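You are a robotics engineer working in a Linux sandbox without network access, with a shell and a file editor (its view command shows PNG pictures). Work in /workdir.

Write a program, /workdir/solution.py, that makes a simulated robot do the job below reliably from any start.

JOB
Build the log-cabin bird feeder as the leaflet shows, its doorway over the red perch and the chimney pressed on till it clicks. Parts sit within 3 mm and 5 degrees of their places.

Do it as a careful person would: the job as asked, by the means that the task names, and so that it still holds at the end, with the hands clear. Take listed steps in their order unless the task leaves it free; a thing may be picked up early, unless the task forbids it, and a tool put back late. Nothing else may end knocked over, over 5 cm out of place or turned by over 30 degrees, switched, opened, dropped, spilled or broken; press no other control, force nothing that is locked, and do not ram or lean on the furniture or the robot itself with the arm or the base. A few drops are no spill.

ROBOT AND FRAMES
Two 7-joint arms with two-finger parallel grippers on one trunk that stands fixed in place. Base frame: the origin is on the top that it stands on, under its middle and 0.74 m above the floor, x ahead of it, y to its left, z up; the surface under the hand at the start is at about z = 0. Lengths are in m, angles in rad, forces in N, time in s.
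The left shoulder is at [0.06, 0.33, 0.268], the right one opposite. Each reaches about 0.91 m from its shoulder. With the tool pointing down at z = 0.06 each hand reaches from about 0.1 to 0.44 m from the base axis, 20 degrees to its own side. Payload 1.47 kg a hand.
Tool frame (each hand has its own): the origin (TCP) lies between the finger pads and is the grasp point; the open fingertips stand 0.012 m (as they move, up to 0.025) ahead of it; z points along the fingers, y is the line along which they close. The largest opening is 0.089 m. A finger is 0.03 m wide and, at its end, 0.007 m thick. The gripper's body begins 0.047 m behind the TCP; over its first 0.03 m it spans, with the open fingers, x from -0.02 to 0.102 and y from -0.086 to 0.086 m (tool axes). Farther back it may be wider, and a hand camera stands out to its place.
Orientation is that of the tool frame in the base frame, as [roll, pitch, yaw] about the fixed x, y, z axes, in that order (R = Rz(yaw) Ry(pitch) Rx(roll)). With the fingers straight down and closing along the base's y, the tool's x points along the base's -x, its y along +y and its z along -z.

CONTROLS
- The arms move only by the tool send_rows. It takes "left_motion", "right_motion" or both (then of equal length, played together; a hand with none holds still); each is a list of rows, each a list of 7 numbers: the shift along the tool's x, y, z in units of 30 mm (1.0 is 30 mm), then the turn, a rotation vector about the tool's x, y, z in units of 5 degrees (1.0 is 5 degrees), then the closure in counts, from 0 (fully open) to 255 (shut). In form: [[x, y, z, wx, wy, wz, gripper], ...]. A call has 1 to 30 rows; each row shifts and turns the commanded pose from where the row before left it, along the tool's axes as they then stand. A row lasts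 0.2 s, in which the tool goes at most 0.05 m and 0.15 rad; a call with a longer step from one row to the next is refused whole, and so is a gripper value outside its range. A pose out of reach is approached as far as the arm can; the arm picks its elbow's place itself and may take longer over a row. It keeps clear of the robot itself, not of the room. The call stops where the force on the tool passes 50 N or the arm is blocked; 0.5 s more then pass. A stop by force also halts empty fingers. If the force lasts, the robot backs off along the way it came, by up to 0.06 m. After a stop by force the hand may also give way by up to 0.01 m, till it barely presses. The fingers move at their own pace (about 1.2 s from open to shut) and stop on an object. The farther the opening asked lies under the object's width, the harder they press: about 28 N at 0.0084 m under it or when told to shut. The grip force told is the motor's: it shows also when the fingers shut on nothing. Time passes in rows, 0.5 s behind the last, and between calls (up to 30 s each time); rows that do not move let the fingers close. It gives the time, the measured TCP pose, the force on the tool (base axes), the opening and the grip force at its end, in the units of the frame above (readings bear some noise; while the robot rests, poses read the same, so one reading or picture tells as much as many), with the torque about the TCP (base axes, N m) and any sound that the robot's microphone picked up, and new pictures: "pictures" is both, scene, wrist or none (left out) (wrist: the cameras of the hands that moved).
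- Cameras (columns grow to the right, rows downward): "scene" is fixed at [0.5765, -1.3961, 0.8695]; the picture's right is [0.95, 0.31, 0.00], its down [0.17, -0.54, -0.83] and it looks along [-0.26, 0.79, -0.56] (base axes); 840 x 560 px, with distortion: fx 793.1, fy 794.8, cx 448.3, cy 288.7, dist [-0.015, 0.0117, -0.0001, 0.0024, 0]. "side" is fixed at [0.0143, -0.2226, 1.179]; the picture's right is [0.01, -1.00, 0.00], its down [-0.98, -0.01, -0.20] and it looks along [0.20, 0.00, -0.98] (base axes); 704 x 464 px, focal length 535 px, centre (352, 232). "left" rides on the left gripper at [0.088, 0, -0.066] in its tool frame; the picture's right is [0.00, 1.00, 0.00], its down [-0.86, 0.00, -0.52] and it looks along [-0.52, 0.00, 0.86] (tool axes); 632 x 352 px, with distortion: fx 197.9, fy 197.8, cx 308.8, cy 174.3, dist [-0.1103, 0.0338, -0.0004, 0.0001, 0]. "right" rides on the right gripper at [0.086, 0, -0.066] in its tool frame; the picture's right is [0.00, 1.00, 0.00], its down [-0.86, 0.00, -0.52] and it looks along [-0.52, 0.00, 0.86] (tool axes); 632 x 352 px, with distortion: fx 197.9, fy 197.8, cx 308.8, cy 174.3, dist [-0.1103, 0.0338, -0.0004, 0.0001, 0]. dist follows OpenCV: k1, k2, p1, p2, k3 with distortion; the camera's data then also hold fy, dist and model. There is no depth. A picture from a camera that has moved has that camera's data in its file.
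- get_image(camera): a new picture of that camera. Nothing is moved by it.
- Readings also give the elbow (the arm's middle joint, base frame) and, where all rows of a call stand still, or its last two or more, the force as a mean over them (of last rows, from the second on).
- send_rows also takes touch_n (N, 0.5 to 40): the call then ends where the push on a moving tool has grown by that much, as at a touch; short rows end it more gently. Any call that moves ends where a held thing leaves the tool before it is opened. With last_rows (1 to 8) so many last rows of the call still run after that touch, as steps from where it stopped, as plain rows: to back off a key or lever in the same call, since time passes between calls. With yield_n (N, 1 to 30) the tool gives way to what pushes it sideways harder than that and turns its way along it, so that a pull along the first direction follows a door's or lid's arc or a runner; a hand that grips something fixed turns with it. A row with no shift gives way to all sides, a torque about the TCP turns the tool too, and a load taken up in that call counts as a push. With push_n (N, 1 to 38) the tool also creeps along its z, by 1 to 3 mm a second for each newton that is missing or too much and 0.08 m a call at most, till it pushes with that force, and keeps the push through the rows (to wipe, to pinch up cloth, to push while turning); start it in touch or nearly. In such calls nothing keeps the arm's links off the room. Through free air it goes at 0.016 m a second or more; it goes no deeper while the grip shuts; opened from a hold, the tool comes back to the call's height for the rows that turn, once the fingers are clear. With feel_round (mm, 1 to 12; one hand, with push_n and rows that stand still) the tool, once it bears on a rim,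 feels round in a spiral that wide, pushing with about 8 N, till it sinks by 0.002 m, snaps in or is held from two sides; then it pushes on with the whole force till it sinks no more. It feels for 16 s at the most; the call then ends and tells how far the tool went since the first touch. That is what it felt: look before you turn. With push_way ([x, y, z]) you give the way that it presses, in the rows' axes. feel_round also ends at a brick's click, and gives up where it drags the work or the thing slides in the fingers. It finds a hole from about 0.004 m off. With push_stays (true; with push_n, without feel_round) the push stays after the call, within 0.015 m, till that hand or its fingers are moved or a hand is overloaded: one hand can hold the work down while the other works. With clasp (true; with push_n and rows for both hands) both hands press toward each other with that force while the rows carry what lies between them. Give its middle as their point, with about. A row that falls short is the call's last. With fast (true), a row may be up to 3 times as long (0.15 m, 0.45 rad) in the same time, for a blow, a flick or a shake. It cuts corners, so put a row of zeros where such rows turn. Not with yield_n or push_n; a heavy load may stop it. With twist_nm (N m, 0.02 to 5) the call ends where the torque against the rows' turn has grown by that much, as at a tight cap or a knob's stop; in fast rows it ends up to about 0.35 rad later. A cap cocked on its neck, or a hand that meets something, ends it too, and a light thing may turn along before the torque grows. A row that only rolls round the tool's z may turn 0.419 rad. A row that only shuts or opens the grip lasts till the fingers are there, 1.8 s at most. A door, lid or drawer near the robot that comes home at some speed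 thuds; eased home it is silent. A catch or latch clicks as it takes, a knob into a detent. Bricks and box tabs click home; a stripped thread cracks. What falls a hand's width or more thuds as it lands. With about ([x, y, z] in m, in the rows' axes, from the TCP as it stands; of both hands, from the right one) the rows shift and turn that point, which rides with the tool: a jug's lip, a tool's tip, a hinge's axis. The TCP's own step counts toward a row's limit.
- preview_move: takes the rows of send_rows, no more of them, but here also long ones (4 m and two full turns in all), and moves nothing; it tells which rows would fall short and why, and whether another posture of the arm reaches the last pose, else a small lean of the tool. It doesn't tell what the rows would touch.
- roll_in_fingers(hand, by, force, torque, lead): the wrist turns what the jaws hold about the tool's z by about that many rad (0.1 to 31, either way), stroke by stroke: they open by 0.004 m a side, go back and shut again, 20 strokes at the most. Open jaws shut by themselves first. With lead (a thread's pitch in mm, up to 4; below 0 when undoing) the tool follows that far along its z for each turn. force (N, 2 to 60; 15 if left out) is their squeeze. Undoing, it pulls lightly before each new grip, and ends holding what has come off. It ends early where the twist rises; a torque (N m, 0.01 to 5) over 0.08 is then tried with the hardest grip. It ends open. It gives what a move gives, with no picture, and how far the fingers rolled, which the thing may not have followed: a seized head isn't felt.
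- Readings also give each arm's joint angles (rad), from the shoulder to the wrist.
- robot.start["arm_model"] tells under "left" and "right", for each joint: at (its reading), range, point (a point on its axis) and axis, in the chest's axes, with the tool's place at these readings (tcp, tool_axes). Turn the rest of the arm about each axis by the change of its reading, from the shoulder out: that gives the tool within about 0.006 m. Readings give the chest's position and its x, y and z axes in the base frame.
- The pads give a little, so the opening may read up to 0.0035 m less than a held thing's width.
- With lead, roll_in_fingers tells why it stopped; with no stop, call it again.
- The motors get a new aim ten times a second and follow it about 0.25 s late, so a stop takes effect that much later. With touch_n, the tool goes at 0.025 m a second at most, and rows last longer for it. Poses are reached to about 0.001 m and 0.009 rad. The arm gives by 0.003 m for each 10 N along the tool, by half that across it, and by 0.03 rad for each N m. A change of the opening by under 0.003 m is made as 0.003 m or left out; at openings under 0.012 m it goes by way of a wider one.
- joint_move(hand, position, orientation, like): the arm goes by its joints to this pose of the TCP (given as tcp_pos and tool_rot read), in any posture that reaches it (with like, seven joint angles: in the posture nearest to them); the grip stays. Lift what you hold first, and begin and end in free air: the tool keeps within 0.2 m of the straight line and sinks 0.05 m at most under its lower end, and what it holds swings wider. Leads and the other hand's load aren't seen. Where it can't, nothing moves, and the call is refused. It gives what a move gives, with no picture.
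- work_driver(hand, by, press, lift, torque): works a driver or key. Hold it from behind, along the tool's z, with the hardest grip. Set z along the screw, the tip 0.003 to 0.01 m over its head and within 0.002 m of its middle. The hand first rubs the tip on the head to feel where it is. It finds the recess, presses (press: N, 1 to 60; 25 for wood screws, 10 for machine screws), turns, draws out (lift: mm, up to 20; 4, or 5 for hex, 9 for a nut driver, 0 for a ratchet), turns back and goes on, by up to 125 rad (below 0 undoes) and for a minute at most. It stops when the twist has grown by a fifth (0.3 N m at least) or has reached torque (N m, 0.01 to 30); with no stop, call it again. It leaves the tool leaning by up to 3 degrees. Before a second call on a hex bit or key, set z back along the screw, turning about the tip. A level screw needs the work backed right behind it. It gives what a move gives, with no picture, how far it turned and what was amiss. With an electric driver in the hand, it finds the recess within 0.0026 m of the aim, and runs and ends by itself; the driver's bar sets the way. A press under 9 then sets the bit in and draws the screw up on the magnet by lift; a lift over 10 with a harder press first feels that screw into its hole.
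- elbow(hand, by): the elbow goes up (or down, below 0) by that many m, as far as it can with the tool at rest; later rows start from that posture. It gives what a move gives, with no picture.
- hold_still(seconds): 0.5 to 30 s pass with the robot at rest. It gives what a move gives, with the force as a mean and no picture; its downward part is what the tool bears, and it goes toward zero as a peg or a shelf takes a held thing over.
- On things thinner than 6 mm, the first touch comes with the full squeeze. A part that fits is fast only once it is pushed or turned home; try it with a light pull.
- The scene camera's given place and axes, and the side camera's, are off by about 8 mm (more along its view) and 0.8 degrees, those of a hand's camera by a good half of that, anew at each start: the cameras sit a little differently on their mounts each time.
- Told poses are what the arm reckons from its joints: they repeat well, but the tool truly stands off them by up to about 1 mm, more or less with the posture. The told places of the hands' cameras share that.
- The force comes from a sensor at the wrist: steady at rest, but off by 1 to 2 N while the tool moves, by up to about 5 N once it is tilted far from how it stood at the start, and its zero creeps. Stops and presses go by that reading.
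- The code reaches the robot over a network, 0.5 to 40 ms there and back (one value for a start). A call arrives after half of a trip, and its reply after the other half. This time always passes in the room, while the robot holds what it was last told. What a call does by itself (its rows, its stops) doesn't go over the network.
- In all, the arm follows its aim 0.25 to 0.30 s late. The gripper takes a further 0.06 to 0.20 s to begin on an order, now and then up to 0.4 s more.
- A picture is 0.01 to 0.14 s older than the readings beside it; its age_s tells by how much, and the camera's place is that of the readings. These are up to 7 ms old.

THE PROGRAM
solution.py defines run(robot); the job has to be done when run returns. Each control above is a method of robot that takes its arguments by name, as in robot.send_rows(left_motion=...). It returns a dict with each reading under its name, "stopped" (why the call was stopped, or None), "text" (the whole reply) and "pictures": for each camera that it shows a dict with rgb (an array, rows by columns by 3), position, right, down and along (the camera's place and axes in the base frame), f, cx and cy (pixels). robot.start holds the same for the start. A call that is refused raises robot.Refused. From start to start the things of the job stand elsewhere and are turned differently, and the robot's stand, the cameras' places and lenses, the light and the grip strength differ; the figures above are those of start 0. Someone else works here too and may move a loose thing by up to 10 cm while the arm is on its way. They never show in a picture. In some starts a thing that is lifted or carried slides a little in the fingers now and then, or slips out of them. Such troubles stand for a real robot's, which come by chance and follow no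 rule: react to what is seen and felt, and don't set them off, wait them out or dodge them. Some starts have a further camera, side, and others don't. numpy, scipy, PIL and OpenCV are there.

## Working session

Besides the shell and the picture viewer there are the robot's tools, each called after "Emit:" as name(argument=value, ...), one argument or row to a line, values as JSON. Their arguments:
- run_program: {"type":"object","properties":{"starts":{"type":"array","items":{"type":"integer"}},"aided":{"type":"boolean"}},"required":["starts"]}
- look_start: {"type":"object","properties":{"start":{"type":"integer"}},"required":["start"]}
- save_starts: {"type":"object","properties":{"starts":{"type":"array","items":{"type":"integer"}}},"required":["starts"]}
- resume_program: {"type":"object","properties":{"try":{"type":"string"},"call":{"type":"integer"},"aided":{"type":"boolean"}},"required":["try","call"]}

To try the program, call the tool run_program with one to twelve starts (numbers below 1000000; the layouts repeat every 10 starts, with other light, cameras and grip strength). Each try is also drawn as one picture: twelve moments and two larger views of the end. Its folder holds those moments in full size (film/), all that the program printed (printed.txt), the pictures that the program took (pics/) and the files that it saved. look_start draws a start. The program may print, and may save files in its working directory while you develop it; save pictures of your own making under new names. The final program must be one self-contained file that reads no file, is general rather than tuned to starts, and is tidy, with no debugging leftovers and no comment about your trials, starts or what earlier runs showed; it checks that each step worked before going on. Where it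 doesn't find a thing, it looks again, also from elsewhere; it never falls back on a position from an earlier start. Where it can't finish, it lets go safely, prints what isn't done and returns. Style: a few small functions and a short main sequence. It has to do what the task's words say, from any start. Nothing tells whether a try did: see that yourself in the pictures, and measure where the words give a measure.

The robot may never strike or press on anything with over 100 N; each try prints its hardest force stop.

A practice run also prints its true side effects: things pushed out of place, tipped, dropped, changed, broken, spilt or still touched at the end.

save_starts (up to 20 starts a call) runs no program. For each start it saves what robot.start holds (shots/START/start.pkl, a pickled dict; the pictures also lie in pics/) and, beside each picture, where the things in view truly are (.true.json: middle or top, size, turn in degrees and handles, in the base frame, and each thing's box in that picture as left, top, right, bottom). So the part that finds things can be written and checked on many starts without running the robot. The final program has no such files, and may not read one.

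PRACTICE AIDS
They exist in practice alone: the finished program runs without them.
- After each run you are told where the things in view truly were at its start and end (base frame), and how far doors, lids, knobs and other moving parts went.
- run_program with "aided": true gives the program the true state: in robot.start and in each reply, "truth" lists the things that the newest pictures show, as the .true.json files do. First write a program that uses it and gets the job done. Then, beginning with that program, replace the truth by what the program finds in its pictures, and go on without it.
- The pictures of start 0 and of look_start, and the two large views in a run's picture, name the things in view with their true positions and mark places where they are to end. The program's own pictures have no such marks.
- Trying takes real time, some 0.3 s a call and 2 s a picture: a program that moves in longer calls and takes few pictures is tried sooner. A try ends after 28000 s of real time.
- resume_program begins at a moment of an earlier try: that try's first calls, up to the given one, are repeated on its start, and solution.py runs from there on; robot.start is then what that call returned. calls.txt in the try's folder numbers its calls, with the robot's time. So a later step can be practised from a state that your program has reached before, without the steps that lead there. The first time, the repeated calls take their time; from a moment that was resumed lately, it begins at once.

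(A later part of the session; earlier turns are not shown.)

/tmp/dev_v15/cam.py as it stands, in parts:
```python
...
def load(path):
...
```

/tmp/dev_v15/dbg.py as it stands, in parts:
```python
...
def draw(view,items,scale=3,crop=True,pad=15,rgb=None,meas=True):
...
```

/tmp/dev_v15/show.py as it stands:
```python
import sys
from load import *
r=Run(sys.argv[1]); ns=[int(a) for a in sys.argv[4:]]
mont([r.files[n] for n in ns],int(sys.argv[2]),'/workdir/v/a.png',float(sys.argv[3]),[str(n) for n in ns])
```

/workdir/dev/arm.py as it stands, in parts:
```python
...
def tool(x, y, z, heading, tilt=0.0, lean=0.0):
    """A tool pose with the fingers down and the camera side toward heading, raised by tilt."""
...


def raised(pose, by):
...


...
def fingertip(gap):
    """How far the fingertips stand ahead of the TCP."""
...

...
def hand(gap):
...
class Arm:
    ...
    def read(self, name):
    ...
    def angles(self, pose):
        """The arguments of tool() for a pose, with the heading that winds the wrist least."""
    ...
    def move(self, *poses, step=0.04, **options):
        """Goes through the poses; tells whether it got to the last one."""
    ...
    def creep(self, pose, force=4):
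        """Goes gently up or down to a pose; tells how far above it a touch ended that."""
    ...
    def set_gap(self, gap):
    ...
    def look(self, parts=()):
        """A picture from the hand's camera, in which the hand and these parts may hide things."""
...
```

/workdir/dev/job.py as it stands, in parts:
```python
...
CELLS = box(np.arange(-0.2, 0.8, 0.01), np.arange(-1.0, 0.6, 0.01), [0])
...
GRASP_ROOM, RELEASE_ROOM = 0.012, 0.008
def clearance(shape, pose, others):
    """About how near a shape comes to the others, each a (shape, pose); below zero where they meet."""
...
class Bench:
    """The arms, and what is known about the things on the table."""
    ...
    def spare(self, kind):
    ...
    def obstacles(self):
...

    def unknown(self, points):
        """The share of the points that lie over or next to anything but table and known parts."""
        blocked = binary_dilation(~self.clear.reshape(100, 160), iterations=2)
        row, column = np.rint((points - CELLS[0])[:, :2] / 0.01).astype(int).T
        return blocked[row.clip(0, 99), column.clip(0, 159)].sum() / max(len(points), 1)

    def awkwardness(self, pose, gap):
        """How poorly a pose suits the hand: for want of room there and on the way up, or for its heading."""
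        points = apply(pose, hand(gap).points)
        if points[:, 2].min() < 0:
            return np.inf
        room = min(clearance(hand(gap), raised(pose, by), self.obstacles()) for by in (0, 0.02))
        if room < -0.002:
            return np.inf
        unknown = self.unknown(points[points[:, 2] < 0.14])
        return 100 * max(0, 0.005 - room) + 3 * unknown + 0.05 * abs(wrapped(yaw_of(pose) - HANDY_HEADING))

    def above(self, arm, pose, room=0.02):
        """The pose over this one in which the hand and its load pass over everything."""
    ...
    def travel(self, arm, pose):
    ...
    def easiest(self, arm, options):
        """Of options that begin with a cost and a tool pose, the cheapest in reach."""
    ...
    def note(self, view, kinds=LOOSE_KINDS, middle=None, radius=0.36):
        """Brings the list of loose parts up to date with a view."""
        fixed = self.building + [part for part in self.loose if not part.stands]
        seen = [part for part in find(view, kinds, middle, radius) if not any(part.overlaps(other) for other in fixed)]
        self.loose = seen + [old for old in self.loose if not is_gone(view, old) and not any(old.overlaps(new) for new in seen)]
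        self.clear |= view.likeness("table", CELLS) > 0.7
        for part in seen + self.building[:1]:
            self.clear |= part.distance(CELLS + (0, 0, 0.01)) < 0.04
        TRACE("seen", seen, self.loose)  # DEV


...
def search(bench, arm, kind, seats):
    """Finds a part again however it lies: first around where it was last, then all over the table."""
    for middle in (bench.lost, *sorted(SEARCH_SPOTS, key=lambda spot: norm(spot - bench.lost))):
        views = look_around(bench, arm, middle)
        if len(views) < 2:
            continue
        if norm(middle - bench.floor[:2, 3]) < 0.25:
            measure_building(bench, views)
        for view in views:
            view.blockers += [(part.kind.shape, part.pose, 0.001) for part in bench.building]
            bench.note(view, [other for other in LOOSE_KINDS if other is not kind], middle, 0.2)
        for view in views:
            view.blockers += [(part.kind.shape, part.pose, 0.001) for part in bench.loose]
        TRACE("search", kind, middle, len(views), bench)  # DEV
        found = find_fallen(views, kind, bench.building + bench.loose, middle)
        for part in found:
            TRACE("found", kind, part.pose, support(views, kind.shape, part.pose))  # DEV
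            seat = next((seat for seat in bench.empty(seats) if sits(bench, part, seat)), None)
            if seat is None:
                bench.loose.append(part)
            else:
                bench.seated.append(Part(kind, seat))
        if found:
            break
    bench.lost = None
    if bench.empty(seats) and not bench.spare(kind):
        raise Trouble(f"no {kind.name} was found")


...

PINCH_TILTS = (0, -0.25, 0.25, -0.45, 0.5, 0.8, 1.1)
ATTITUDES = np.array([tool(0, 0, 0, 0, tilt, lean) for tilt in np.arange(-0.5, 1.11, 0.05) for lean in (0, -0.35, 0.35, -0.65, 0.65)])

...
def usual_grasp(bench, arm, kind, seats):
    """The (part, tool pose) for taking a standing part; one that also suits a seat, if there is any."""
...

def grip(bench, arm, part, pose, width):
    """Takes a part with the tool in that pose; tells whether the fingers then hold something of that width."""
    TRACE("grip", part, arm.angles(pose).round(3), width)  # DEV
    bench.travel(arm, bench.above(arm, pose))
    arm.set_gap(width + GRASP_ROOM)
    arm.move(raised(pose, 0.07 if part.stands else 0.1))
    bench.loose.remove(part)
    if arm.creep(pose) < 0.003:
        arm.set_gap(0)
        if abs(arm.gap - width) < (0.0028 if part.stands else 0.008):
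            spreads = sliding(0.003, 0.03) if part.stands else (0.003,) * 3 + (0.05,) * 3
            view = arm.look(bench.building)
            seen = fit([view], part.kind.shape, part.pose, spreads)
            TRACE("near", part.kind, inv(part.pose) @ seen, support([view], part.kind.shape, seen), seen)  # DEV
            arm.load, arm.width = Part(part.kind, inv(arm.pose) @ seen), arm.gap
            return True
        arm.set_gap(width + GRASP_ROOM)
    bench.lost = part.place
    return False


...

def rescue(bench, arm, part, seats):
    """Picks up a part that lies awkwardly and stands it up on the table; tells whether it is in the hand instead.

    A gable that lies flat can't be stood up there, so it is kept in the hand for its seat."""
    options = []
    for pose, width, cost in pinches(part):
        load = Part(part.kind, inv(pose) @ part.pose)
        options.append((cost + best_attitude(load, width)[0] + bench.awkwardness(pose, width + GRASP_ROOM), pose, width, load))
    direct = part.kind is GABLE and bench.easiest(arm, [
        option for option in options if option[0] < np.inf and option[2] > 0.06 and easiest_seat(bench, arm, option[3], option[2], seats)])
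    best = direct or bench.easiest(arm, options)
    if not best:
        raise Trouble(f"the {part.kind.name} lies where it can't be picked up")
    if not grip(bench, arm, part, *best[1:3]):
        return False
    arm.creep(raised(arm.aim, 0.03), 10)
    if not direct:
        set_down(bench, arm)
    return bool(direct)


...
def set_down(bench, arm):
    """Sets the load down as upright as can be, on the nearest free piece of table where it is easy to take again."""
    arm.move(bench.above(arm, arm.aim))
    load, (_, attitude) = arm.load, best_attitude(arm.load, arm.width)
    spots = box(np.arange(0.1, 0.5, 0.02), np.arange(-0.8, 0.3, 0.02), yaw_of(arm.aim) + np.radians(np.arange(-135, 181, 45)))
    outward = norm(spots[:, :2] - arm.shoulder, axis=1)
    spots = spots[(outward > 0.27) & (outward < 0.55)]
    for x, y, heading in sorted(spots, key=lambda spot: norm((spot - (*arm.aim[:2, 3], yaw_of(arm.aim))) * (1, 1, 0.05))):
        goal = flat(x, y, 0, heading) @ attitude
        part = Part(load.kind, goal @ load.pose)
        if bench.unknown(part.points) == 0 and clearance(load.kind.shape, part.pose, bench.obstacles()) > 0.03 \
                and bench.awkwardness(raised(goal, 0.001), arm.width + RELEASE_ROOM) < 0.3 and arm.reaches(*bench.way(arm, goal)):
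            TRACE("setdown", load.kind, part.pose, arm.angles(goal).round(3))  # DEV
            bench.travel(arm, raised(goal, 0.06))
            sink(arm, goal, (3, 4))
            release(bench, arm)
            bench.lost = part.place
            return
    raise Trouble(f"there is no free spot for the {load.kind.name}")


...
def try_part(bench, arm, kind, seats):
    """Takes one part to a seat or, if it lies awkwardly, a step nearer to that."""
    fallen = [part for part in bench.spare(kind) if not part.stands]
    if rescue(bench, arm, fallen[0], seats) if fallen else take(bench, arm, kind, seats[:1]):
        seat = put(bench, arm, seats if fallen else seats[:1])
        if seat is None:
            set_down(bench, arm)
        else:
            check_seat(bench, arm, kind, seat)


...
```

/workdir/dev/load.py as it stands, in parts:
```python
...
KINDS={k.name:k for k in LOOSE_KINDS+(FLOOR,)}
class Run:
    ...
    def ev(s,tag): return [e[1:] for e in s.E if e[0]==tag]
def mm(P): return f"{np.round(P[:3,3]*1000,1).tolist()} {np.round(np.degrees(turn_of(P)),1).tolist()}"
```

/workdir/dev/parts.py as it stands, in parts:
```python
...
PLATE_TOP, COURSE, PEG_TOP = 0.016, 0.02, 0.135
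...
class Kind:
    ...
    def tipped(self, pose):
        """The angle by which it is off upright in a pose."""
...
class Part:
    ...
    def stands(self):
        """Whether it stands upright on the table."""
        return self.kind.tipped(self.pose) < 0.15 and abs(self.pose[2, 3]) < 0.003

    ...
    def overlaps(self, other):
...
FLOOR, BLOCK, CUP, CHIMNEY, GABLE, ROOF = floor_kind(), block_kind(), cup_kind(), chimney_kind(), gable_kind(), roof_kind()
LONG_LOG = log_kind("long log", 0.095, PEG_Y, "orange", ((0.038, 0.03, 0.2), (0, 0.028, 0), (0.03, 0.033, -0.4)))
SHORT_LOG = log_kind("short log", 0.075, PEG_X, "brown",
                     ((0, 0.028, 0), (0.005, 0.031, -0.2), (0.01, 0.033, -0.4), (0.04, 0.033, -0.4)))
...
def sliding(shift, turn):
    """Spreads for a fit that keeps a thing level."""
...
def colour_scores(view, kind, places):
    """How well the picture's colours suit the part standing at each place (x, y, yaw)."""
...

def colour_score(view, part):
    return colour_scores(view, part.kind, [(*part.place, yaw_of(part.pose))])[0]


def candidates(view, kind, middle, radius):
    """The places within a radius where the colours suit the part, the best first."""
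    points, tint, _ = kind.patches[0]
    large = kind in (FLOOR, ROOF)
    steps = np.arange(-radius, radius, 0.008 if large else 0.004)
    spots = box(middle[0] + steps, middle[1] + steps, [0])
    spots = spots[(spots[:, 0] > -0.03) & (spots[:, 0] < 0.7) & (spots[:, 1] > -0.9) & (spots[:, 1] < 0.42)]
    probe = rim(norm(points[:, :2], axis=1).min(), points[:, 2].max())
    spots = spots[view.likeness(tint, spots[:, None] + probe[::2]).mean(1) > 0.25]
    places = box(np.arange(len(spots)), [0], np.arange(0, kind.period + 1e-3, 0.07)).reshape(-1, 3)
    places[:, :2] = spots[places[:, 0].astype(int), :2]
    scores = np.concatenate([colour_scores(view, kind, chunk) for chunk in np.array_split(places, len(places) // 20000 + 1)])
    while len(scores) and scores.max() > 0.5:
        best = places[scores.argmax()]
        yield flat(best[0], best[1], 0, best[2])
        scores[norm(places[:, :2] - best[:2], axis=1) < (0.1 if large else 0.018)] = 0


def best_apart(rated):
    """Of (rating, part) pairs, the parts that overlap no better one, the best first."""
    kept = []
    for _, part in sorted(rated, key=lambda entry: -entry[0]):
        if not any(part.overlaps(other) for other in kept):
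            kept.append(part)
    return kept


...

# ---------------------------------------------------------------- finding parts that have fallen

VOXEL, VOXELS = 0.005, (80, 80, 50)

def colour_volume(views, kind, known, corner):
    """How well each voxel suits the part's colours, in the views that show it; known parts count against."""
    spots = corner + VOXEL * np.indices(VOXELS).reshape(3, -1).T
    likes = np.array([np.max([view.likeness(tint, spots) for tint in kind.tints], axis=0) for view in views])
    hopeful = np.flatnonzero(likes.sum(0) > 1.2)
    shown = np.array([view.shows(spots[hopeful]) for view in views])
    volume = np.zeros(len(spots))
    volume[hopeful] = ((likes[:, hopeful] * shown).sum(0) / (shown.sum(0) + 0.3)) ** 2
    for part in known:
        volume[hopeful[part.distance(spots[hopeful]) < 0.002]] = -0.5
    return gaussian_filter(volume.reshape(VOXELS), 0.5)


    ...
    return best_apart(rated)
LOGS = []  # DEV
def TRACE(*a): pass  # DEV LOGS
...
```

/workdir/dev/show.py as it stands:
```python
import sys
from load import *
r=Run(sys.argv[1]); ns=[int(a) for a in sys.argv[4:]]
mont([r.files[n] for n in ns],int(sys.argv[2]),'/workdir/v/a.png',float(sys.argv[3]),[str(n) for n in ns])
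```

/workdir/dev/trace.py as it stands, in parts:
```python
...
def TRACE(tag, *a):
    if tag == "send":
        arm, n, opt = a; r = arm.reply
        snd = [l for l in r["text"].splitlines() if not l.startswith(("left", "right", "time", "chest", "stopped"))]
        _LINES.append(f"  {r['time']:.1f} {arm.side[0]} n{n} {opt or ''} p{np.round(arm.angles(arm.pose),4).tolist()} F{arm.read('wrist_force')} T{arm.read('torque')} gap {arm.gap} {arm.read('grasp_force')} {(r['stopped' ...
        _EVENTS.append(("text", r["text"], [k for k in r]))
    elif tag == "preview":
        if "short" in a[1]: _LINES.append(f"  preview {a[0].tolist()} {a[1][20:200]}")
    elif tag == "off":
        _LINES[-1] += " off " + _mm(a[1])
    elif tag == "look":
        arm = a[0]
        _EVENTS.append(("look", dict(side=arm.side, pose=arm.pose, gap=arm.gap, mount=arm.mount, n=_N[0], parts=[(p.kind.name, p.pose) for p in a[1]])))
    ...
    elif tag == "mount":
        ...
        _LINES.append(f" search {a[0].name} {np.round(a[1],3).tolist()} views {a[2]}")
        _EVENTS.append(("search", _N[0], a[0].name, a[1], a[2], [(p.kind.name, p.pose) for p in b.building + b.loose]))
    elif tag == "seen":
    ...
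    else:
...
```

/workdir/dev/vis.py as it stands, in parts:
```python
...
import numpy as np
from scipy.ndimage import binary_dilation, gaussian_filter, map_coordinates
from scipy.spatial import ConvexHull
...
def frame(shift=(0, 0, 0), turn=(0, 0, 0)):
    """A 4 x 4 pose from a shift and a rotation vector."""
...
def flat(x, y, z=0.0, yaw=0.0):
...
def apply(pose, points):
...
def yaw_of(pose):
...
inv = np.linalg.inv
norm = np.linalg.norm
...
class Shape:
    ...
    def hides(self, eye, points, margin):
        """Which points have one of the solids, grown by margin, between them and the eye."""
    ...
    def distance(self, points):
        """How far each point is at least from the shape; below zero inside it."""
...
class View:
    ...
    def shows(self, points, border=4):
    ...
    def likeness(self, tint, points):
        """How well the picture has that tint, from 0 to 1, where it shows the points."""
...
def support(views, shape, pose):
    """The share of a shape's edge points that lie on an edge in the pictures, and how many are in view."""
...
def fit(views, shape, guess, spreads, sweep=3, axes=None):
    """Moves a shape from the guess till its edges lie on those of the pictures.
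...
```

```bash
cd /workdir; for r in 015_start21 015_start22 015_start26; do echo == $r; grep -nE "^step|grasp|near|seen|look#|gap 0.00|TOUCH" runs/$r/log.txt | cut -c1-170 > /tmp/x_$r.txt; done; grep -n -B4 -A8 "look#23" /tmp/x_015_start21.txt | cut -d: -f2- ; echo; grep -A9 -B2 "look#55" /tmp/x_015_start22.txt; echo; sed -n 41,52p runs/016_start26/log.txt | cut -c1-200; ls runs/016_start26; grep -i -E "mov|slip|someone" runs/016_start26/*.txt | grep -v log.txt | head
```

```text
== 015_start21
== 015_start22
== 015_start26
  123.1 l n26 {'touch_n': 4} p[0.2552, -0.2987, 0.045, -1.571, 0.201, 0.0016] F[-0.6, 1.0, 1.2] T[-0.06, -0.02, 0.03] gap 0.0244 28.1 stopped in row 26 (left hand): TO
  look#22 left
step long log [50.0, 0.0, 16.0] [0.0, 0.0, 90.0]
 grasp long log(295,-42,0,178) [ 0.333 -0.043  0.03  -0.035  0.2    0.   ]
93:  look#23 left
  seen [long log(295,-42,0,178)] n=15
 grasp long log(295,-42,0,178) [ 0.333 -0.043  0.03  -0.032  0.2    0.   ]
  look#24 left
  seen [long log(226,-33,0,-2)] n=15
 grasp long log(276,62,0,7) [0.314 0.067 0.03  0.129 0.2   0.   ]
  look#25 left
  seen [long log(276,62,0,7) door block(282,213,0,0) chimney(348,183,0,0)] n=15
  look#26 left

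301:step long log [-50.0, 0.0, 96.0] [0.0, 0.0, 90.0]
302: grasp long log(273,63,0,178) [ 0.311  0.062  0.03  -0.028  0.2    0.   ]
304:  look#55 left
305:  seen [long log(273,63,0,178)] n=7
312: grasp long log(273,63,0,178) [ 0.311  0.062  0.03  -0.032  0.2    0.   ]
314:  look#56 left
315:  seen [long log(200,62,0,178)] n=7
316: grasp long log(200,62,0,178) [ 0.238  0.061  0.03  -0.031  0.2    0.   ]
318:  look#57 left
319:  seen [long log(200,62,0,178) long log(282,114,0,-0)] n=7
324:  look#58 left
325: near long log [0.3, -0.3, 0.0] [0.0, 0.0, 0.1] [0.9121 91] [200.0, 61.4, 0.0] [0.0, 0.0, -1.6]

step seed cup [0.0, 0.0, 16.0] [0.0, 0.0, 0.0]
 grasp seed cup(340,212,0,0) [ 0.34   0.212  0.034 -0.393  0.    -0.   ]
  71.9 l n14  p[0.339, 0.2115, 0.1794, -0.396, -0.005, -0.0036] F[0.3, -0.4, 0.3] T[0.05, 0.05, -0.01] gap 0.0888 0.1   off [-0.4, 0.5, 0.3] [-0.2, -0.3, 0.2]
  look#15 left
  seen [door block(272,182,0,0) long log(282,60,0,-0) chimney(326,120,0,0) seed cup(341,213,0,0)] n=16
 grip seed cup(341,213,0,0) [ 0.341  0.213  0.034 -0.393  0.    -0.   ] 0.0500
  73.6 l n3  p[0.3409, 0.212, 0.1797, -0.388, 0.002, 0.0036] F[0.3, -0.1, 0.5] T[0.01, 0.04, -0.01] gap 0.0888 0.0   off [-0.1, 0.7, -0.0] [0.2, 0.1, -0.3]
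  75.0 l n1  p[0.3409, 0.212, 0.1797, -0.388, 0.002, 0.0036] F[0.1, 0.1, 0.3] T[-0.01, 0.01, 0.0] gap 0.0619 0.0  
  75.9 l n2  p[0.3406, 0.2124, 0.104, -0.398, -0.0, -0.0016] F[0.2, 0.3, 0.2] T[-0.04, 0.04, -0.02] gap 0.0619 0.0   off [-0.6, 0.4, 0.0] [-0.1, -0.0, 0.3]
  79.4 l n15 {'touch_n': 4} p[0.3413, 0.2127, 0.034, -0.39, -0.0, -0.0016] F[0.7, -0.3, 0.2] T[0.05, 0.09, -0.01] gap 0.0619 0.0   off [-0.0, -0.1, 0.0] [-0.1, 0.0, -0.2]
  81.2 l n1  p[0.3415, 0.2127, 0.0338, -0.391, 0.002, -0.0016] F[0.4, -0.2, 0.3] T[0.03, 0.05, -0.01] gap 0.0 22.5  
  82.9 l n1  p[0.3415, 0.2127, 0.0338, -0.391, 0.002, -0.0016] F[0.6, 0.0, 0.4] T[0.0, 0.08, -0.01] gap 0.0615 0.0  
calls.txt
events.pkl
film
film.png
log.txt
pics
printed.txt
solution.py
runs/016_start26/calls.txt:34 68.2 s preview_move
runs/016_start26/calls.txt:35 68.5 s preview_move
runs/016_start26/calls.txt:44 83.0 s preview_move
runs/016_start26/calls.txt:47 89.0 s preview_move
runs/016_start26/calls.txt:50 92.7 s preview_move
runs/016_start26/calls.txt:53 96.9 s preview_move
runs/016_start26/calls.txt:56 129.8 s preview_move
runs/016_start26/calls.txt:57 130.1 s preview_move
runs/016_start26/calls.txt:67 145.4 s preview_move
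runs/016_start26/calls.txt:75 158.9 s preview_move
```

```bash
cd /workdir; grep -n -A42 "^def take" /tmp/dev_v15/job.py; grep -n -A8 "^def is_gone" /tmp/dev_v15/*.py; cd dev; python3 show.py 015_start22 3 0.8 55 56 57 58 22 23; cp -r /workdir/dev /tmp/dev_v16
```

```text
197:def take(bench, arm, kind, seat):
198-    """Picks up a part of that kind."""
199-    for _ in range(6):
200-        if not any(part.kind is kind for part in bench.loose):
201-            survey(bench, arm, [kind])
202-        part, grasp, hold = choose_grasp(bench, arm, kind, seat)
203-        TRACE("grasp", part, arm.angles(grasp).round(3))  # DEV
204-        bench.travel(arm, bench.above(arm, grasp))
205-        seen = bench.note(arm.look(bench.building), part.pose[:2, 3], 0.16)
206-        same = [new for new in seen if new.kind is kind and norm(new.pose[:2, 3] - part.pose[:2, 3]) < 0.008]
207-        if not same:
208-            continue
209-        pose = min(turned_alike(kind, same[0].pose), key=lambda pose: abs(wrapped(yaw_of(pose) - yaw_of(grasp))))
210-        grasp = pose @ inv(hold)
211-        arm.set_gap(kind.width + GRASP_ROOM)
212-        arm.move(bench.above(arm, grasp), raised(grasp, 0.07))
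213-        if arm.lower(grasp) < 0.003:
214-            arm.set_gap(0)
215-            if abs(arm.gap - kind.width) < 0.005:
216-                bench.loose.remove(same[0])
217-                view = arm.look(bench.building)
218-                near = fit([view], kind.shape, pose, (0.003, 0.003, 0, 0, 0, 0.03 * bool(kind.period)), sweep=3)
219-                TRACE("near", kind, inv(pose) @ near, support([view], kind.shape, near), near)  # DEV
220-                arm.load, arm.hold = kind, inv(arm.pose) @ near
221-                return
222-        arm.set_gap(kind.width + GRASP_ROOM)
223-        arm.move(bench.above(arm, arm.aim))
224-    raise Trouble(f"the {kind.name} could not be picked up")
225-
226-
227-def measure_hold(arm, view):
228-    """Measures how the load lies in the fingers; it may have slid."""
229-    kind, guess, turns = arm.load, arm.pose @ arm.hold, bool(arm.load.period)
230-    still = fit([view], kind.shape, guess, (0.001, 0.001, 0.0003, 0.005, 0.01, 0.01 * turns), sweep=0)
231-    slid = fit([view], kind.shape, guess, (0.006, 0.001, 0.005, 0.02, 0.08, 0.02 * turns), sweep=10)
232-    TRACE("wide", kind, inv(guess) @ slid, support([view], kind.shape, slid))  # DEV
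233-    TRACE("hold", kind, inv(guess) @ still, support([view], kind.shape, still), still)  # DEV
234-    pose = slid if support([view], kind.shape, slid)[0] > support([view], kind.shape, still)[0] + 0.15 else still
235-    if pose is slid: TRACE("SLID")  # DEV
236-    arm.hold = inv(arm.pose) @ pose
237-
238-
239-def measure_building(bench, view):
/tmp/dev_v15/job.py:130:def is_gone(view, part):
/tmp/dev_v15/job.py-131-    shown = view.shows(apply(part.pose, part.kind.shape.points)).mean()
/tmp/dev_v15/job.py-132-    near = norm(part.pose[:2, 3] - view.pose[:2, 3]) < 0.2
/tmp/dev_v15/job.py-133-    return near and shown > 0.75 and colour_scores(view, part.kind, [(*part.pose[:2, 3], yaw_of(part.pose))])[0] < 0.35
/tmp/dev_v15/job.py-134-
/tmp/dev_v15/job.py-135-
/tmp/dev_v15/job.py-136-def find_floor(bench):
/tmp/dev_v15/job.py-137-    arm = bench.use("left")
/tmp/dev_v15/job.py-138-    for lookout in LOOKOUTS["left"][2:] + LOOKOUTS["left"][:2]:
```

View /workdir/v/a.png

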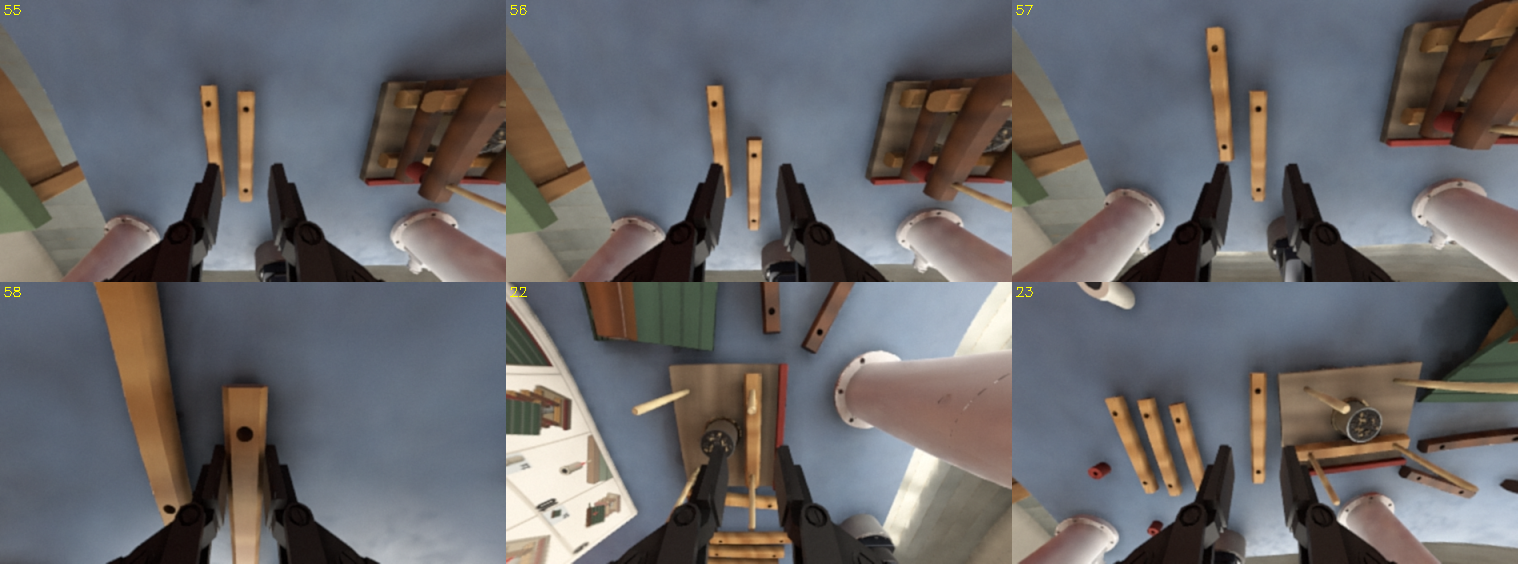

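```bash
cd /workdir; grep -c SLID runs/01[3-6]*/log.txt | tr '\n' ' '; grep -h -B2 SLID runs/01[3-6]*/log.txt | cut -c1-150 | head -30; echo; grep -h " near " runs/01[56]*/log.txt | sed -E 's/.* near ([a-z ]+) \[.*\] \[.*\] \[([0-9.]+) ([0-9]+)\] \[.*/\1 \2/' | sort | awk '{k=$1 (NF>2?$2:""); if(!(k in a)){a[k]=""}; if(c[k]++<5)a[k]=a[k]" "$NF} END{for(k in a)print k,c[k],a[k]}'; grep -h " hold " runs/01[56]*/log.txt | sed -E 's/.* hold ([a-z ]+) \[.*\] \[.*\] \[([0-9.]+) ([0-9]+)\] \[.*/\1 \2/' | sort | awk '{k=$1 (NF>2?$2:""); if(c[k]++<5)a[k]=a[k]" "$NF} END{for(k in a)print k,c[k],a[k]}'
```

```text
runs/013_start1/log.txt:0 runs/013_start3/log.txt:0 runs/013_start6/log.txt:0 runs/014_start1/log.txt:0 runs/014_start3/log.txt:0 runs/014_start6/log.txt:0 runs/015_start20/log.txt:1 runs/015_start21/log.txt:3 runs/015_start22/log.txt:3 runs/015_start23/log.txt:1 runs/015_start24/log.txt:2 runs/015_start25/log.txt:0 runs/015_start26/log.txt:0 runs/015_start27/log.txt:3 runs/015_start28/log.txt:1 runs/015_start29/log.txt:2 runs/016_start25/log.txt:0 runs/016_start26/log.txt:2 runs/016_start29/log.txt:1  wide gable [-0.3, -0.2, -1.0] [0.1, -0.6, -0.2] [0.9683 63]
 hold gable [0.5, -0.3, -0.2] [-0.0, -0.3, -0.1] [0.7969 64] [302.7, -192.4, 152.8] [-0.0, -0.2, -0.3]
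 SLID 
--
 wide seed cup [-1.2, -0.1, 0.9] [-0.0, -0.3, -0.0] [0.8511 47]
 hold seed cup [-0.1, -0.1, -0.1] [-0.1, -0.2, 0.0] [0.6875 48] [304.1, -260.6, 154.4] [-0.0, -0.1, -0.4]
 SLID 
--
 wide gable [0.1, -0.1, -1.6] [0.2, -0.4, -0.1] [1.0000 62]
 hold gable [0.4, -0.3, -0.2] [0.0, 0.4, 0.0] [0.8254 63] [304.5, -191.4, 154.8] [-0.0, 0.8, -0.3]
 SLID 
--
 wide gable [-0.4, 0.1, -1.9] [-0.1, -0.4, 0.1] [0.9355 62]
 hold gable [0.2, 0.3, -0.2] [-0.0, 0.5, 0.0] [0.7541 61] [307.3, -329.6, 206.1] [-0.2, 0.8, 0.5]
 SLID 
--
 wide seed cup [-1.9, -0.0, -0.0] [-0.1, 0.1, -0.0] [0.9167 48]
 hold seed cup [0.7, 0.2, -0.2] [0.0, -0.4, -0.0] [0.6667 48] [305.1, -261.0, 154.3] [-0.1, -0.4, -0.2]
 SLID 
--
 wide gable [-0.2, 0.0, -1.4] [-0.0, -0.4, -0.2] [0.9516 62]
 hold gable [-0.1, 0.0, -0.2] [-0.0, 0.2, -0.2] [0.7705 61] [305.7, -191.7, 154.9] [0.1, 0.3, -0.6]
 SLID 
--
 wide chimney [-1.2, 0.6, 1.5] [0.2, 3.3, -0.0] [0.6716 67]
 hold chimney [-0.3, 0.4, 0.1] [0.0, 0.1, 0.0] [0.5075 67] [304.2, -261.2, 240.8] [-0.0, 0.1, -23.1]
 SLID 
--
 wide gable [0.0, -0.1, -2.2] [0.0, -2.0, -0.1] [0.9375 64]
 hold gable [-0.1, -0.2, -0.1] [0.0, 0.4, -0.0] [0.7302 63] [304.9, -192.4, 154.1] [-0.2, 0.5, -0.1]

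shortlog 45  0.5794 0.7154 0.7462 0.7578 0.7674
gable 20  0.6885 0.7188 0.7213 0.7419 0.7419
chimney 10  0.4848 0.5303 0.5373 0.6061 0.6119
longlog 63  0.5039 0.8311 0.8929 0.9048 0.9091
seedcup 13  0.5208 0.6207 0.6522 0.6809 0.6809
roof 10  0.4147 0.4286 0.4962 0.5200 0.5348
doorblock 22  0.9000 0.9000 0.9184 0.9216 0.9434
shortlog 44  0.6032 0.7023 0.7538 0.7538 0.7634
gable 22  0.6562 0.7031 0.7302 0.7541 0.7705
chimney 10  0.5075 0.5373 0.5522 0.5758 0.5821
longlog 56  0.6750 0.7976 0.8090 0.8202 0.8313
seedcup 12  0.5000 0.5800 0.5870 0.6458 0.6667
roof 10  0.5981 0.6115 0.6309 0.6488 0.6549
doorblock 22  0.8400 0.8980 0.9000 0.9000 0.9184
```

```bash
cd /workdir/dev; python3 - <<'EOF'
import re
def sub(f,a,b,cnt=1):
    s=open(f).read(); assert s.count(a)>=1,(f,a); s=s.replace(a,b,cnt); open(f,'w').write(s)
def cut(f,a,z,b):
    s=open(f).read(); i=s.index(a); j=s.index(z,i); open(f,'w').write(s[:i]+b+s[j:])
sub('vis.py',"from scipy.ndimage import binary_dilation, gaussian_filter, map_coordinates","from scipy.ndimage import distance_transform_edt, gaussian_filter, map_coordinates")
cut('parts.py','def colour_score(view, part):','def candidates(','''def rated(view, kind, guess):
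    """The standing part as fitted near a guess, after a rating up to 2 of how well its edges and colours agree."""
    part = Part(kind, fit([view], kind.shape, guess, sliding(0.01, 0.1 * bool(kind.period))))
    colour = colour_scores(view, kind, [(*part.place, yaw_of(part.pose))])[0]
    LOGS.append((kind.name, part.pose, support([view], kind.shape, part.pose)[0], colour))  # DEV
    return support([view], kind.shape, part.pose)[0] + colour + 0.1 * (kind is CUP), part


''')
cut('parts.py','def best_apart(','# ---------------------------------------------------------------- finding parts that have fallen','''def best_apart(ratings):
    """Of (rating, part) pairs, the parts that overlap no better one, the best first."""
    kept = []
    for _, part in sorted(ratings, key=lambda entry: -entry[0]):
        if not any(part.overlaps(other) for other in kept):
            kept.append(part)
    return kept


def in_view(view, part):
    return view.shows(part.points).mean() > 0.75


def find(view, kinds, middle, radius):
    """The parts of those kinds that stand on the table around a place and are in full view."""
    ratings = [rated(view, kind, guess) for kind in kinds for guess in islice(candidates(view, kind, middle, radius), 12)]
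    return best_apart((rating, part) for rating, part in ratings if rating > 1.45 and in_view(view, part))


def is_gone(view, part):
    near = norm(part.place - view.pose[:2, 3]) < 0.2
    return near and part.stands and in_view(view, part) and rated(view, part.kind, part.pose)[0] < 1.0


''')
cut('parts.py','def colour_volume(','LOGS = []','''def colour_volume(views, kind, known, corner, over_table):
    """How well each voxel suits the part's colours, where the part could rest; known parts count against."""
    spots = corner + VOXEL * np.indices(VOXELS).reshape(3, -1).T
    likes = np.array([np.max([view.likeness(tint, spots) for tint in kind.tints], axis=0) for view in views])
    hopeful = np.flatnonzero((likes.sum(0) > 1.2) & over_table(spots))
    shown = np.array([view.shows(spots[hopeful]) for view in views])
    nearest = np.min([part.distance(spots[hopeful]) for part in known], axis=0)
    upheld = np.minimum(nearest, spots[hopeful, 2]) < min(0.1, 1.2 * np.ptp(kind.shape.points, axis=0).max())
    volume = np.zeros(len(spots))
    volume[hopeful] = np.where(nearest < 0.002, -0.5, upheld * ((likes[:, hopeful] * shown).sum(0) / (shown.sum(0) + 0.3)) ** 2)
    return gaussian_filter(volume.reshape(VOXELS), 0.5)


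def fallen_guesses(kind, volume, corner, count=3000):
    """Poses, turned any way, in which the part best fills the voxels of its colour; the best first."""
    def filled(places, turns):
        points = places[:, None] + body @ turns.inv().as_matrix()
        return map_coordinates(volume, np.moveaxis(points - corner, -1, 0) / VOXEL, order=1, cval=-0.5).mean(1), points

    centre, random = kind.shape.points.mean(0), np.random.default_rng(0)
    body = random.permutation(kind.shape.points - 0.002 * (kind.shape.face_a + kind.shape.face_b) - centre)[:60]
    odds = volume.ravel().clip(0.001) ** 3
    places = corner + VOXEL * np.transpose(np.unravel_index(random.choice(odds.size, count, p=odds / odds.sum()), VOXELS))
    turns = random.normal(size=(count, 4))
    scores = np.full(count, -1.0)
    for size in np.geomspace(1, 0.05, 70):
        new_places = places + size * random.normal(0, 0.015, (count, 3))
        new_turns = Rotation.from_rotvec(size * random.normal(0, 0.4, (count, 3))) * Rotation.from_quat(turns)
        new_scores, _ = filled(new_places, new_turns)
        better = new_scores > scores
        places[better], turns[better], scores[better] = new_places[better], new_turns.as_quat()[better], new_scores[better]
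    _, points = filled(places, Rotation.from_quat(turns))
    while scores.max() > 0.1:
        best = scores.argmax()
        yield frame(places[best], Rotation.from_quat(turns[best]).as_rotvec()) @ frame(-centre)
        scores[norm(places - places[best], axis=1) < 0.03] *= 0.97
        scores[norm(points - points[best], axis=2).max(1) < 0.012] = 0


def top_score(views, part):
    """How well the part's top has its colour, in the views that show it."""
    points, tint, _ = part.kind.patches[0]
    likes = [0.5]
    for view in views:
        hidden = part.kind.shape.hides(apply(inv(part.pose), view.pose[:3, 3]), points + (0, 0, 0.004), 0)
        world = apply(part.pose, points)
        likes.extend(view.likeness(tint, world)[view.shows(world) & ~hidden])
    return np.mean(likes)


def fit_freely(views, kind, guess):
    """The part fitted near a guess in any attitude; if it proves to stand on the table, exactly upright."""
    pose = fit(views, kind.shape, guess, (0.005,) * 3 + (0.3,) * 3, axes=guess @ flat(0, 0, kind.core))
    part = Part(kind, pose @ frame((0, 0, COURSE), (np.pi, 0, 0)) if kind.flips and pose[2, 2] < 0 else pose)
    if part.stands:
        part.pose = fit(views, kind.shape, flat(*part.place, 0, yaw_of(part.pose)), sliding(0.005, 0.05))
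    return part


def rests(part, known):
    """Whether a part lies on the table or on known parts, and in none of them."""
    lowest = part.points[:, 2].min()
    touches = lowest < 0.005 or any(other.distance(part.points).min() < 0.005 for other in known)
    return touches and lowest > -0.004 and not any(part.overlaps(other) for other in known)


def find_fallen(views, kind, known, middle, over_table):
    """The parts of a kind, other than known ones, that stand or lie around a place in any way."""
    corner = np.append(middle - VOXEL * VOXELS[0] / 2, 0)
    guesses = [guess for view in views for guess in islice(candidates(view, kind, middle, 0.2), 5)]
    guesses += islice(fallen_guesses(kind, colour_volume(views, kind, known, corner, over_table), corner), 40)
    ratings = []
    for part in (fit_freely(views, kind, guess) for guess in guesses):
        share, count = support(views, kind.shape, part.pose)
        LOGS.append((part, share, count, top_score(views, part), rests(part, known)))  # DEV
        if share > 0.5 and count > 40 and rests(part, known) and over_table(part.points).all():
            ratings.append((share + 0.2 * top_score(views, part), part))
    return best_apart(ratings)
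''')
sub('parts.py',"return self.kind.tipped(self.pose) < 0.15 and abs(self.pose[2, 3]) < 0.003","return self.kind.tipped(self.pose) < 0.2 and abs(self.pose[2, 3]) < 0.004")
cut('job.py','    def unknown(self','    def awkwardness','''    def table_room(self, points):
        """How far each point lies inside the stretch seen to be table or known parts; below zero outside it."""
        clear = self.clear.reshape(100, 160)
        row, column = np.rint((points - CELLS[0])[:, :2] / 0.01).astype(int).T
        return 0.01 * (distance_transform_edt(clear) - distance_transform_edt(~clear))[row.clip(0, 99), column.clip(0, 159)]

    def unknown(self, points):
        """The share of the points that lie over or next to anything but table and known parts."""
        return (self.table_room(points) < 0.021).sum() / max(len(points), 1)

''')
sub('job.py','''        fixed = self.building + [part for part in self.loose if not part.stands]
''','''        middle = view.pose[:2, 3] if middle is None else middle
        fixed = self.building + [part for part in self.loose if not part.stands]
''')
sub('job.py',"found = find_fallen(views, kind, bench.building + bench.loose, middle)","found = find_fallen(views, kind, bench.building + bench.loose, middle, lambda points: bench.table_room(points) > -0.04)")
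sub('job.py',"ATTITUDES = np.array([tool(0, 0, 0, 0, tilt, lean) for tilt in np.arange(-0.5, 1.11, 0.05) for lean in (0, -0.35, 0.35, -0.65, 0.65)])","ATTITUDES = np.array([tool(0, 0, 0, 0, tilt) for tilt in np.arange(-0.5, 1.11, 0.05)])")
cut('job.py','def grip(','def rescue(','''def hover(bench, arm, pose, gap):
    """Brings the hand over a pose, with the fingers that far apart."""
    bench.travel(arm, bench.above(arm, pose))
    arm.set_gap(gap)


def grip(bench, arm, part, pose, width):
    """Takes a part from above with the tool in that pose; tells whether the fingers then hold that width."""
    TRACE("grip", part, arm.angles(pose).round(3), width)  # DEV
    arm.move(raised(pose, 0.07 if part.stands else 0.1))
    bench.loose.remove(part)
    if arm.creep(pose) < 0.003:
        arm.set_gap(0)
        if abs(arm.gap - width) < (0.0028 if part.stands else 0.008):
            spreads = sliding(0.003, 0.03) if part.stands else (0.003,) * 3 + (0.05,) * 3
            view = arm.look(bench.building)
            seen = fit([view], part.kind.shape, part.pose, spreads)
            TRACE("near", part.kind, inv(part.pose) @ seen, support([view], part.kind.shape, seen), seen)  # DEV
            arm.load, arm.width = Part(part.kind, inv(arm.pose) @ seen), arm.gap
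            return True
        arm.set_gap(width + GRASP_ROOM)
    bench.lost = part.place
    return False


def take(bench, arm, kind, seats):
    """Tries to pick up a standing part, if it is still there on the way down; tells whether it is in the hand."""
    choice = usual_grasp(bench, arm, kind, seats)
    if not choice:
        return rescue(bench, arm, bench.spare(kind)[0], seats)
    part, pose = choice
    TRACE("grasp", part, arm.angles(pose).round(3))  # DEV
    hover(bench, arm, pose, kind.width + GRASP_ROOM)
    for descent in ((), (raised(pose, 0.07),)):
        arm.move(*descent)
        bench.note(arm.look(bench.building), middle=part.place, radius=0.16)
        now = next((other for other in bench.spare(kind) if norm(other.place - part.place) < 0.008), None)
        if now is None:
            TRACE("MOVED", len(descent))  # DEV
            return False
    turn = np.arctan(np.tan(yaw_of(now.pose) - yaw_of(part.pose))) if kind.period else 0
    return grip(bench, arm, now, flat(*now.place, 0, turn) @ flat(*-part.place) @ pose, kind.width)


def roll_flat(bench, arm, log):
    """Rolls a log off its edge by passing the shut fingertips across it, just too high to touch one that lies flat.

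    Tells whether the log lies so that this can be done."""
    if log.points[:, 2].max() > 0.029:
        return False
    middle, options = apply(log.pose, (0, 0, log.kind.core))[:2], []
    others = [(shape, pose) for shape, pose in bench.obstacles() if pose is not log.pose]
    for heading, way in product(yaw_of(log.pose) + np.array((0, np.pi)), (-1, 1)):
        across = way * np.array((-np.sin(heading), np.cos(heading)))
        start, end = (tool(*middle + reach * across, ROLLING_HEIGHT + fingertip(0), heading) for reach in (-0.026, 0.05))
        rolled = [flat(*reach * across) @ log.pose for reach in (0.015, 0.03)]
        if min(clearance(log.kind.shape, pose, others) for pose in rolled) > 0.002:
            cost = bench.awkwardness(start, 0) + bench.awkwardness(end, 0) + across @ log.pose[:2, 2]
            options.append((cost + 3 * bench.unknown(apply(rolled[1], log.kind.shape.points)), start, end))
    best = bench.easiest(arm, options)
    if best:
        TRACE("roll", log.pose, arm.angles(best[1]).round(3), arm.angles(best[2]).round(3))  # DEV
        hover(bench, arm, best[1], 0)
        arm.move(raised(best[1], 0.04))
        arm.creep(best[1])
        arm.move(best[2], step=0.005, touch_n=8)
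        bench.loose.remove(log)
        bench.lost = middle
    return bool(best)


''')
sub('job.py','''    if not grip(bench, arm, part, *best[1:3]):
''','''    hover(bench, arm, best[1], best[2] + GRASP_ROOM)
    if not grip(bench, arm, part, *best[1:3]):
''')
sub('job.py','''    if rescue(bench, arm, fallen[0], seats) if fallen''','''    if fallen and kind in (LONG_LOG, SHORT_LOG) and roll_flat(bench, arm, fallen[0]):
        return
    if rescue(bench, arm, fallen[0], seats) if fallen''')
sub('job.py',"PINCH_TILTS =","ROLLING_HEIGHT = 0.0217\nPINCH_TILTS =")
sub('job.py','''    for descent in ((), (raised(pose, 0.07),)):
        arm.move(*descent)
''','''    for viewpoint in (arm.aim, raised(pose, 0.07)):
        arm.move(viewpoint)
''')
sub('job.py','TRACE("MOVED", len(descent))','TRACE("MOVED", arm.pose[2, 3])')
sub('job.py',"clearance(load.kind.shape, part.pose, bench.obstacles()) > 0.03","clearance(load.kind.shape, part.pose, bench.obstacles()) > 0.04")
EOF
cat > d1.py <<'EOF'
import sys,time,parts
from load import *
def table(r,upto):
    b=Bench.__new__(Bench); b.clear=np.zeros(len(CELLS),bool)
    for n in range(upto):
        if r.looks[n]['pose'][2,3]>0.2: b.clear|=r.view(n,False).likeness('table',CELLS)>0.7
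    return b
r=Run(sys.argv[1])
which=[int(a) for a in sys.argv[2:]]
for i,(n,kind,middle,nv,known,*rest) in enumerate(r.ev('search')):
    if i not in which: continue
    known=[Part(KINDS[k],P) for k,P in known]; kind=KINDS[kind]
    views=[r.view(j,False) for j in range(n-nv,n)]
    for v in views: v.blockers+=[(p.kind.shape,p.pose,0.001) for p in known]
    if rest: b=Bench.__new__(Bench); b.clear=rest[0]
    else:
        b=table(r,n)
        for p in known: b.clear|=p.distance(CELLS+(0,0,0.01))<0.04
    print(i,n,kind.name,middle)
    parts.LOGS.clear(); t=time.time()
    f=find_fallen(views,kind,known,middle,lambda p:b.table_room(p)>-0.04)
    print(round(time.time()-t,1),'s',len(parts.LOGS))
    L=sorted(enumerate(parts.LOGS),key=lambda e:-e[1][1])
    for j,e in L[:7]: print(' ',j,(apply(e[0].pose,(0,0,kind.core))*1000).round(),e[0].pose[:3,0 if kind.period else 2].round(2),round(kind.tipped(e[0].pose),2),np.round(e[1:],2))
    print('found',[mm(p.pose) for p in f])
    if L: cv2.imwrite('../v/a.png',np.hstack([cv2.resize(draw(v,[(kind.shape,(f[0] if f else L[0][1][0]).pose)],4,pad=25),(400,400)) for v in views]))
EOF
sed -i 's/for p in b.building + b.loose\]))/for p in b.building + b.loose], b.clear.copy()))/' trace.py
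python3 d1.py 016_start25 0 5; python3 d1.py 016_start26 0 1 2
```

```text
0 21 seed cup [0.3337 0.1877]
28.0 s 59
  43 [340. 205.  20.] [0. 0. 1.] 0.0 [  0.76 314.     0.97   1.  ]
  31 [340. 205.  20.] [0. 0. 1.] 0.0 [  0.75 312.     0.98   1.  ]
  40 [340. 205.  20.] [0. 0. 1.] 0.0 [  0.75 312.     0.98   1.  ]
  0 [340. 205.  20.] [0. 0. 1.] 0.0 [  0.75 312.     0.97   1.  ]
  10 [340. 205.  20.] [0. 0. 1.] 0.0 [  0.74 312.     0.98   1.  ]
  14 [340. 205.  20.] [0. 0. 1.] 0.0 [  0.74 312.     0.98   1.  ]
  5 [340. 205.  20.] [0. 0. 1.] 0.0 [  0.73 312.     0.97   1.  ]
found ['[339.8, 205.4, 0.0] [-0.0, -0.0, -115.9]']
5 39 seed cup [ 0.42 -0.25]
36.6 s 60
  37 [ 501. -112.   25.] [0.4  0.91 0.1 ] 1.47 [  0.45 288.     0.01   1.  ]
  23 [ 498. -118.   36.] [0.06 0.28 0.96] 0.29 [  0.4  300.     0.01   0.  ]
  8 [ 468. -183.   20.] [0. 0. 1.] 0.0 [  0.39 157.     0.71   0.  ]
  3 [ 476. -175.   24.] [-0.15 -0.12  0.98] 0.19 [  0.39 188.     0.5    0.  ]
  16 [ 478. -174.   20.] [0. 0. 1.] 0.0 [  0.39 142.     0.37   0.  ]
  39 [ 534. -202.   24.] [ 0.44  0.71 -0.55] 2.15 [  0.37 260.     0.14   0.  ]
  41 [ 501. -218.   74.] [-0.11 -0.19 -0.98] 2.92 [  0.35 278.     0.5    0.  ]
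found []
0 20 seed cup [0.3413 0.2125]
29.0 s 58
  0 [410. 173.  20.] [0. 0. 1.] 0.0 [  0.76 314.     0.99   1.  ]
  20 [410. 173.  20.] [0. 0. 1.] 0.0 [  0.76 314.     0.99   1.  ]
  5 [410. 173.  20.] [0. 0. 1.] 0.0 [  0.76 312.     0.99   1.  ]
  10 [410. 173.  20.] [0. 0. 1.] 0.0 [  0.76 312.     0.99   1.  ]
  13 [410. 173.  20.] [0. 0. 1.] 0.0 [  0.75 314.     0.99   1.  ]
  19 [410. 173.  20.] [0. 0. 1.] 0.0 [  0.75 314.     0.98   1.  ]
  32 [410. 173.  20.] [0. 0. 1.] 0.0 [  0.75 312.     0.99   1.  ]
found ['[410.4, 172.5, 0.0] [0.0, 0.0, -1.7]']
1 30 long log [ 0.2929 -0.104 ]
20.8 s 60
  2 [282.  60.  10.] [ 1.   -0.01  0.  ] 0.0 [  0.87 187.     0.5    0.  ]
  10 [282.  60.  10.] [ 1.   -0.01  0.  ] 0.0 [  0.87 187.     0.5    0.  ]
  15 [282.  60.  10.] [ 1.   -0.01  0.  ] 0.0 [  0.87 187.     0.5    0.  ]
  1 [ 256. -109.   10.] [0.99 0.11 0.  ] 0.0 [  0.73 712.     0.97   1.  ]
  5 [ 256. -109.   10.] [0.99 0.11 0.  ] 0.0 [  0.73 712.     0.97   1.  ]
  11 [ 256. -109.   10.] [0.99 0.11 0.  ] 0.0 [  0.73 712.     0.97   1.  ]
  18 [ 256. -109.   10.] [0.99 0.11 0.  ] 0.0 [  0.73 712.     0.97   1.  ]
found ['[255.6, -109.3, 0.0] [0.0, 0.0, 6.1]']
2 36 long log [ 0.2925 -0.1018]
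21.6 s 60
  0 [282.  60.  10.] [ 1. -0.  0.] 0.0 [  0.91 127.     0.5    0.  ]
  15 [282.  60.  10.] [ 1. -0.  0.] 0.0 [  0.91 127.     0.5    0.  ]
  9 [280.  60.  10.] [ 1.   -0.01  0.  ] 0.0 [  0.87 190.     0.5    0.  ]
  10 [280.  60.  10.] [ 1.   -0.01  0.  ] 0.0 [  0.87 190.     0.5    0.  ]
  22 [259. -77.  10.] [-0.98 -0.19  0.  ] 0.0 [  0.65 701.     0.99   1.  ]
  23 [259. -77.  10.] [0.98 0.19 0.  ] 0.0 [  0.65 701.     0.99   1.  ]
  26 [259. -77.  10.] [0.98 0.19 0.  ] 0.0 [  0.65 701.     0.99   1.  ]
found ['[258.6, -77.1, 0.0] [-0.0, -0.0, -169.3]']
```

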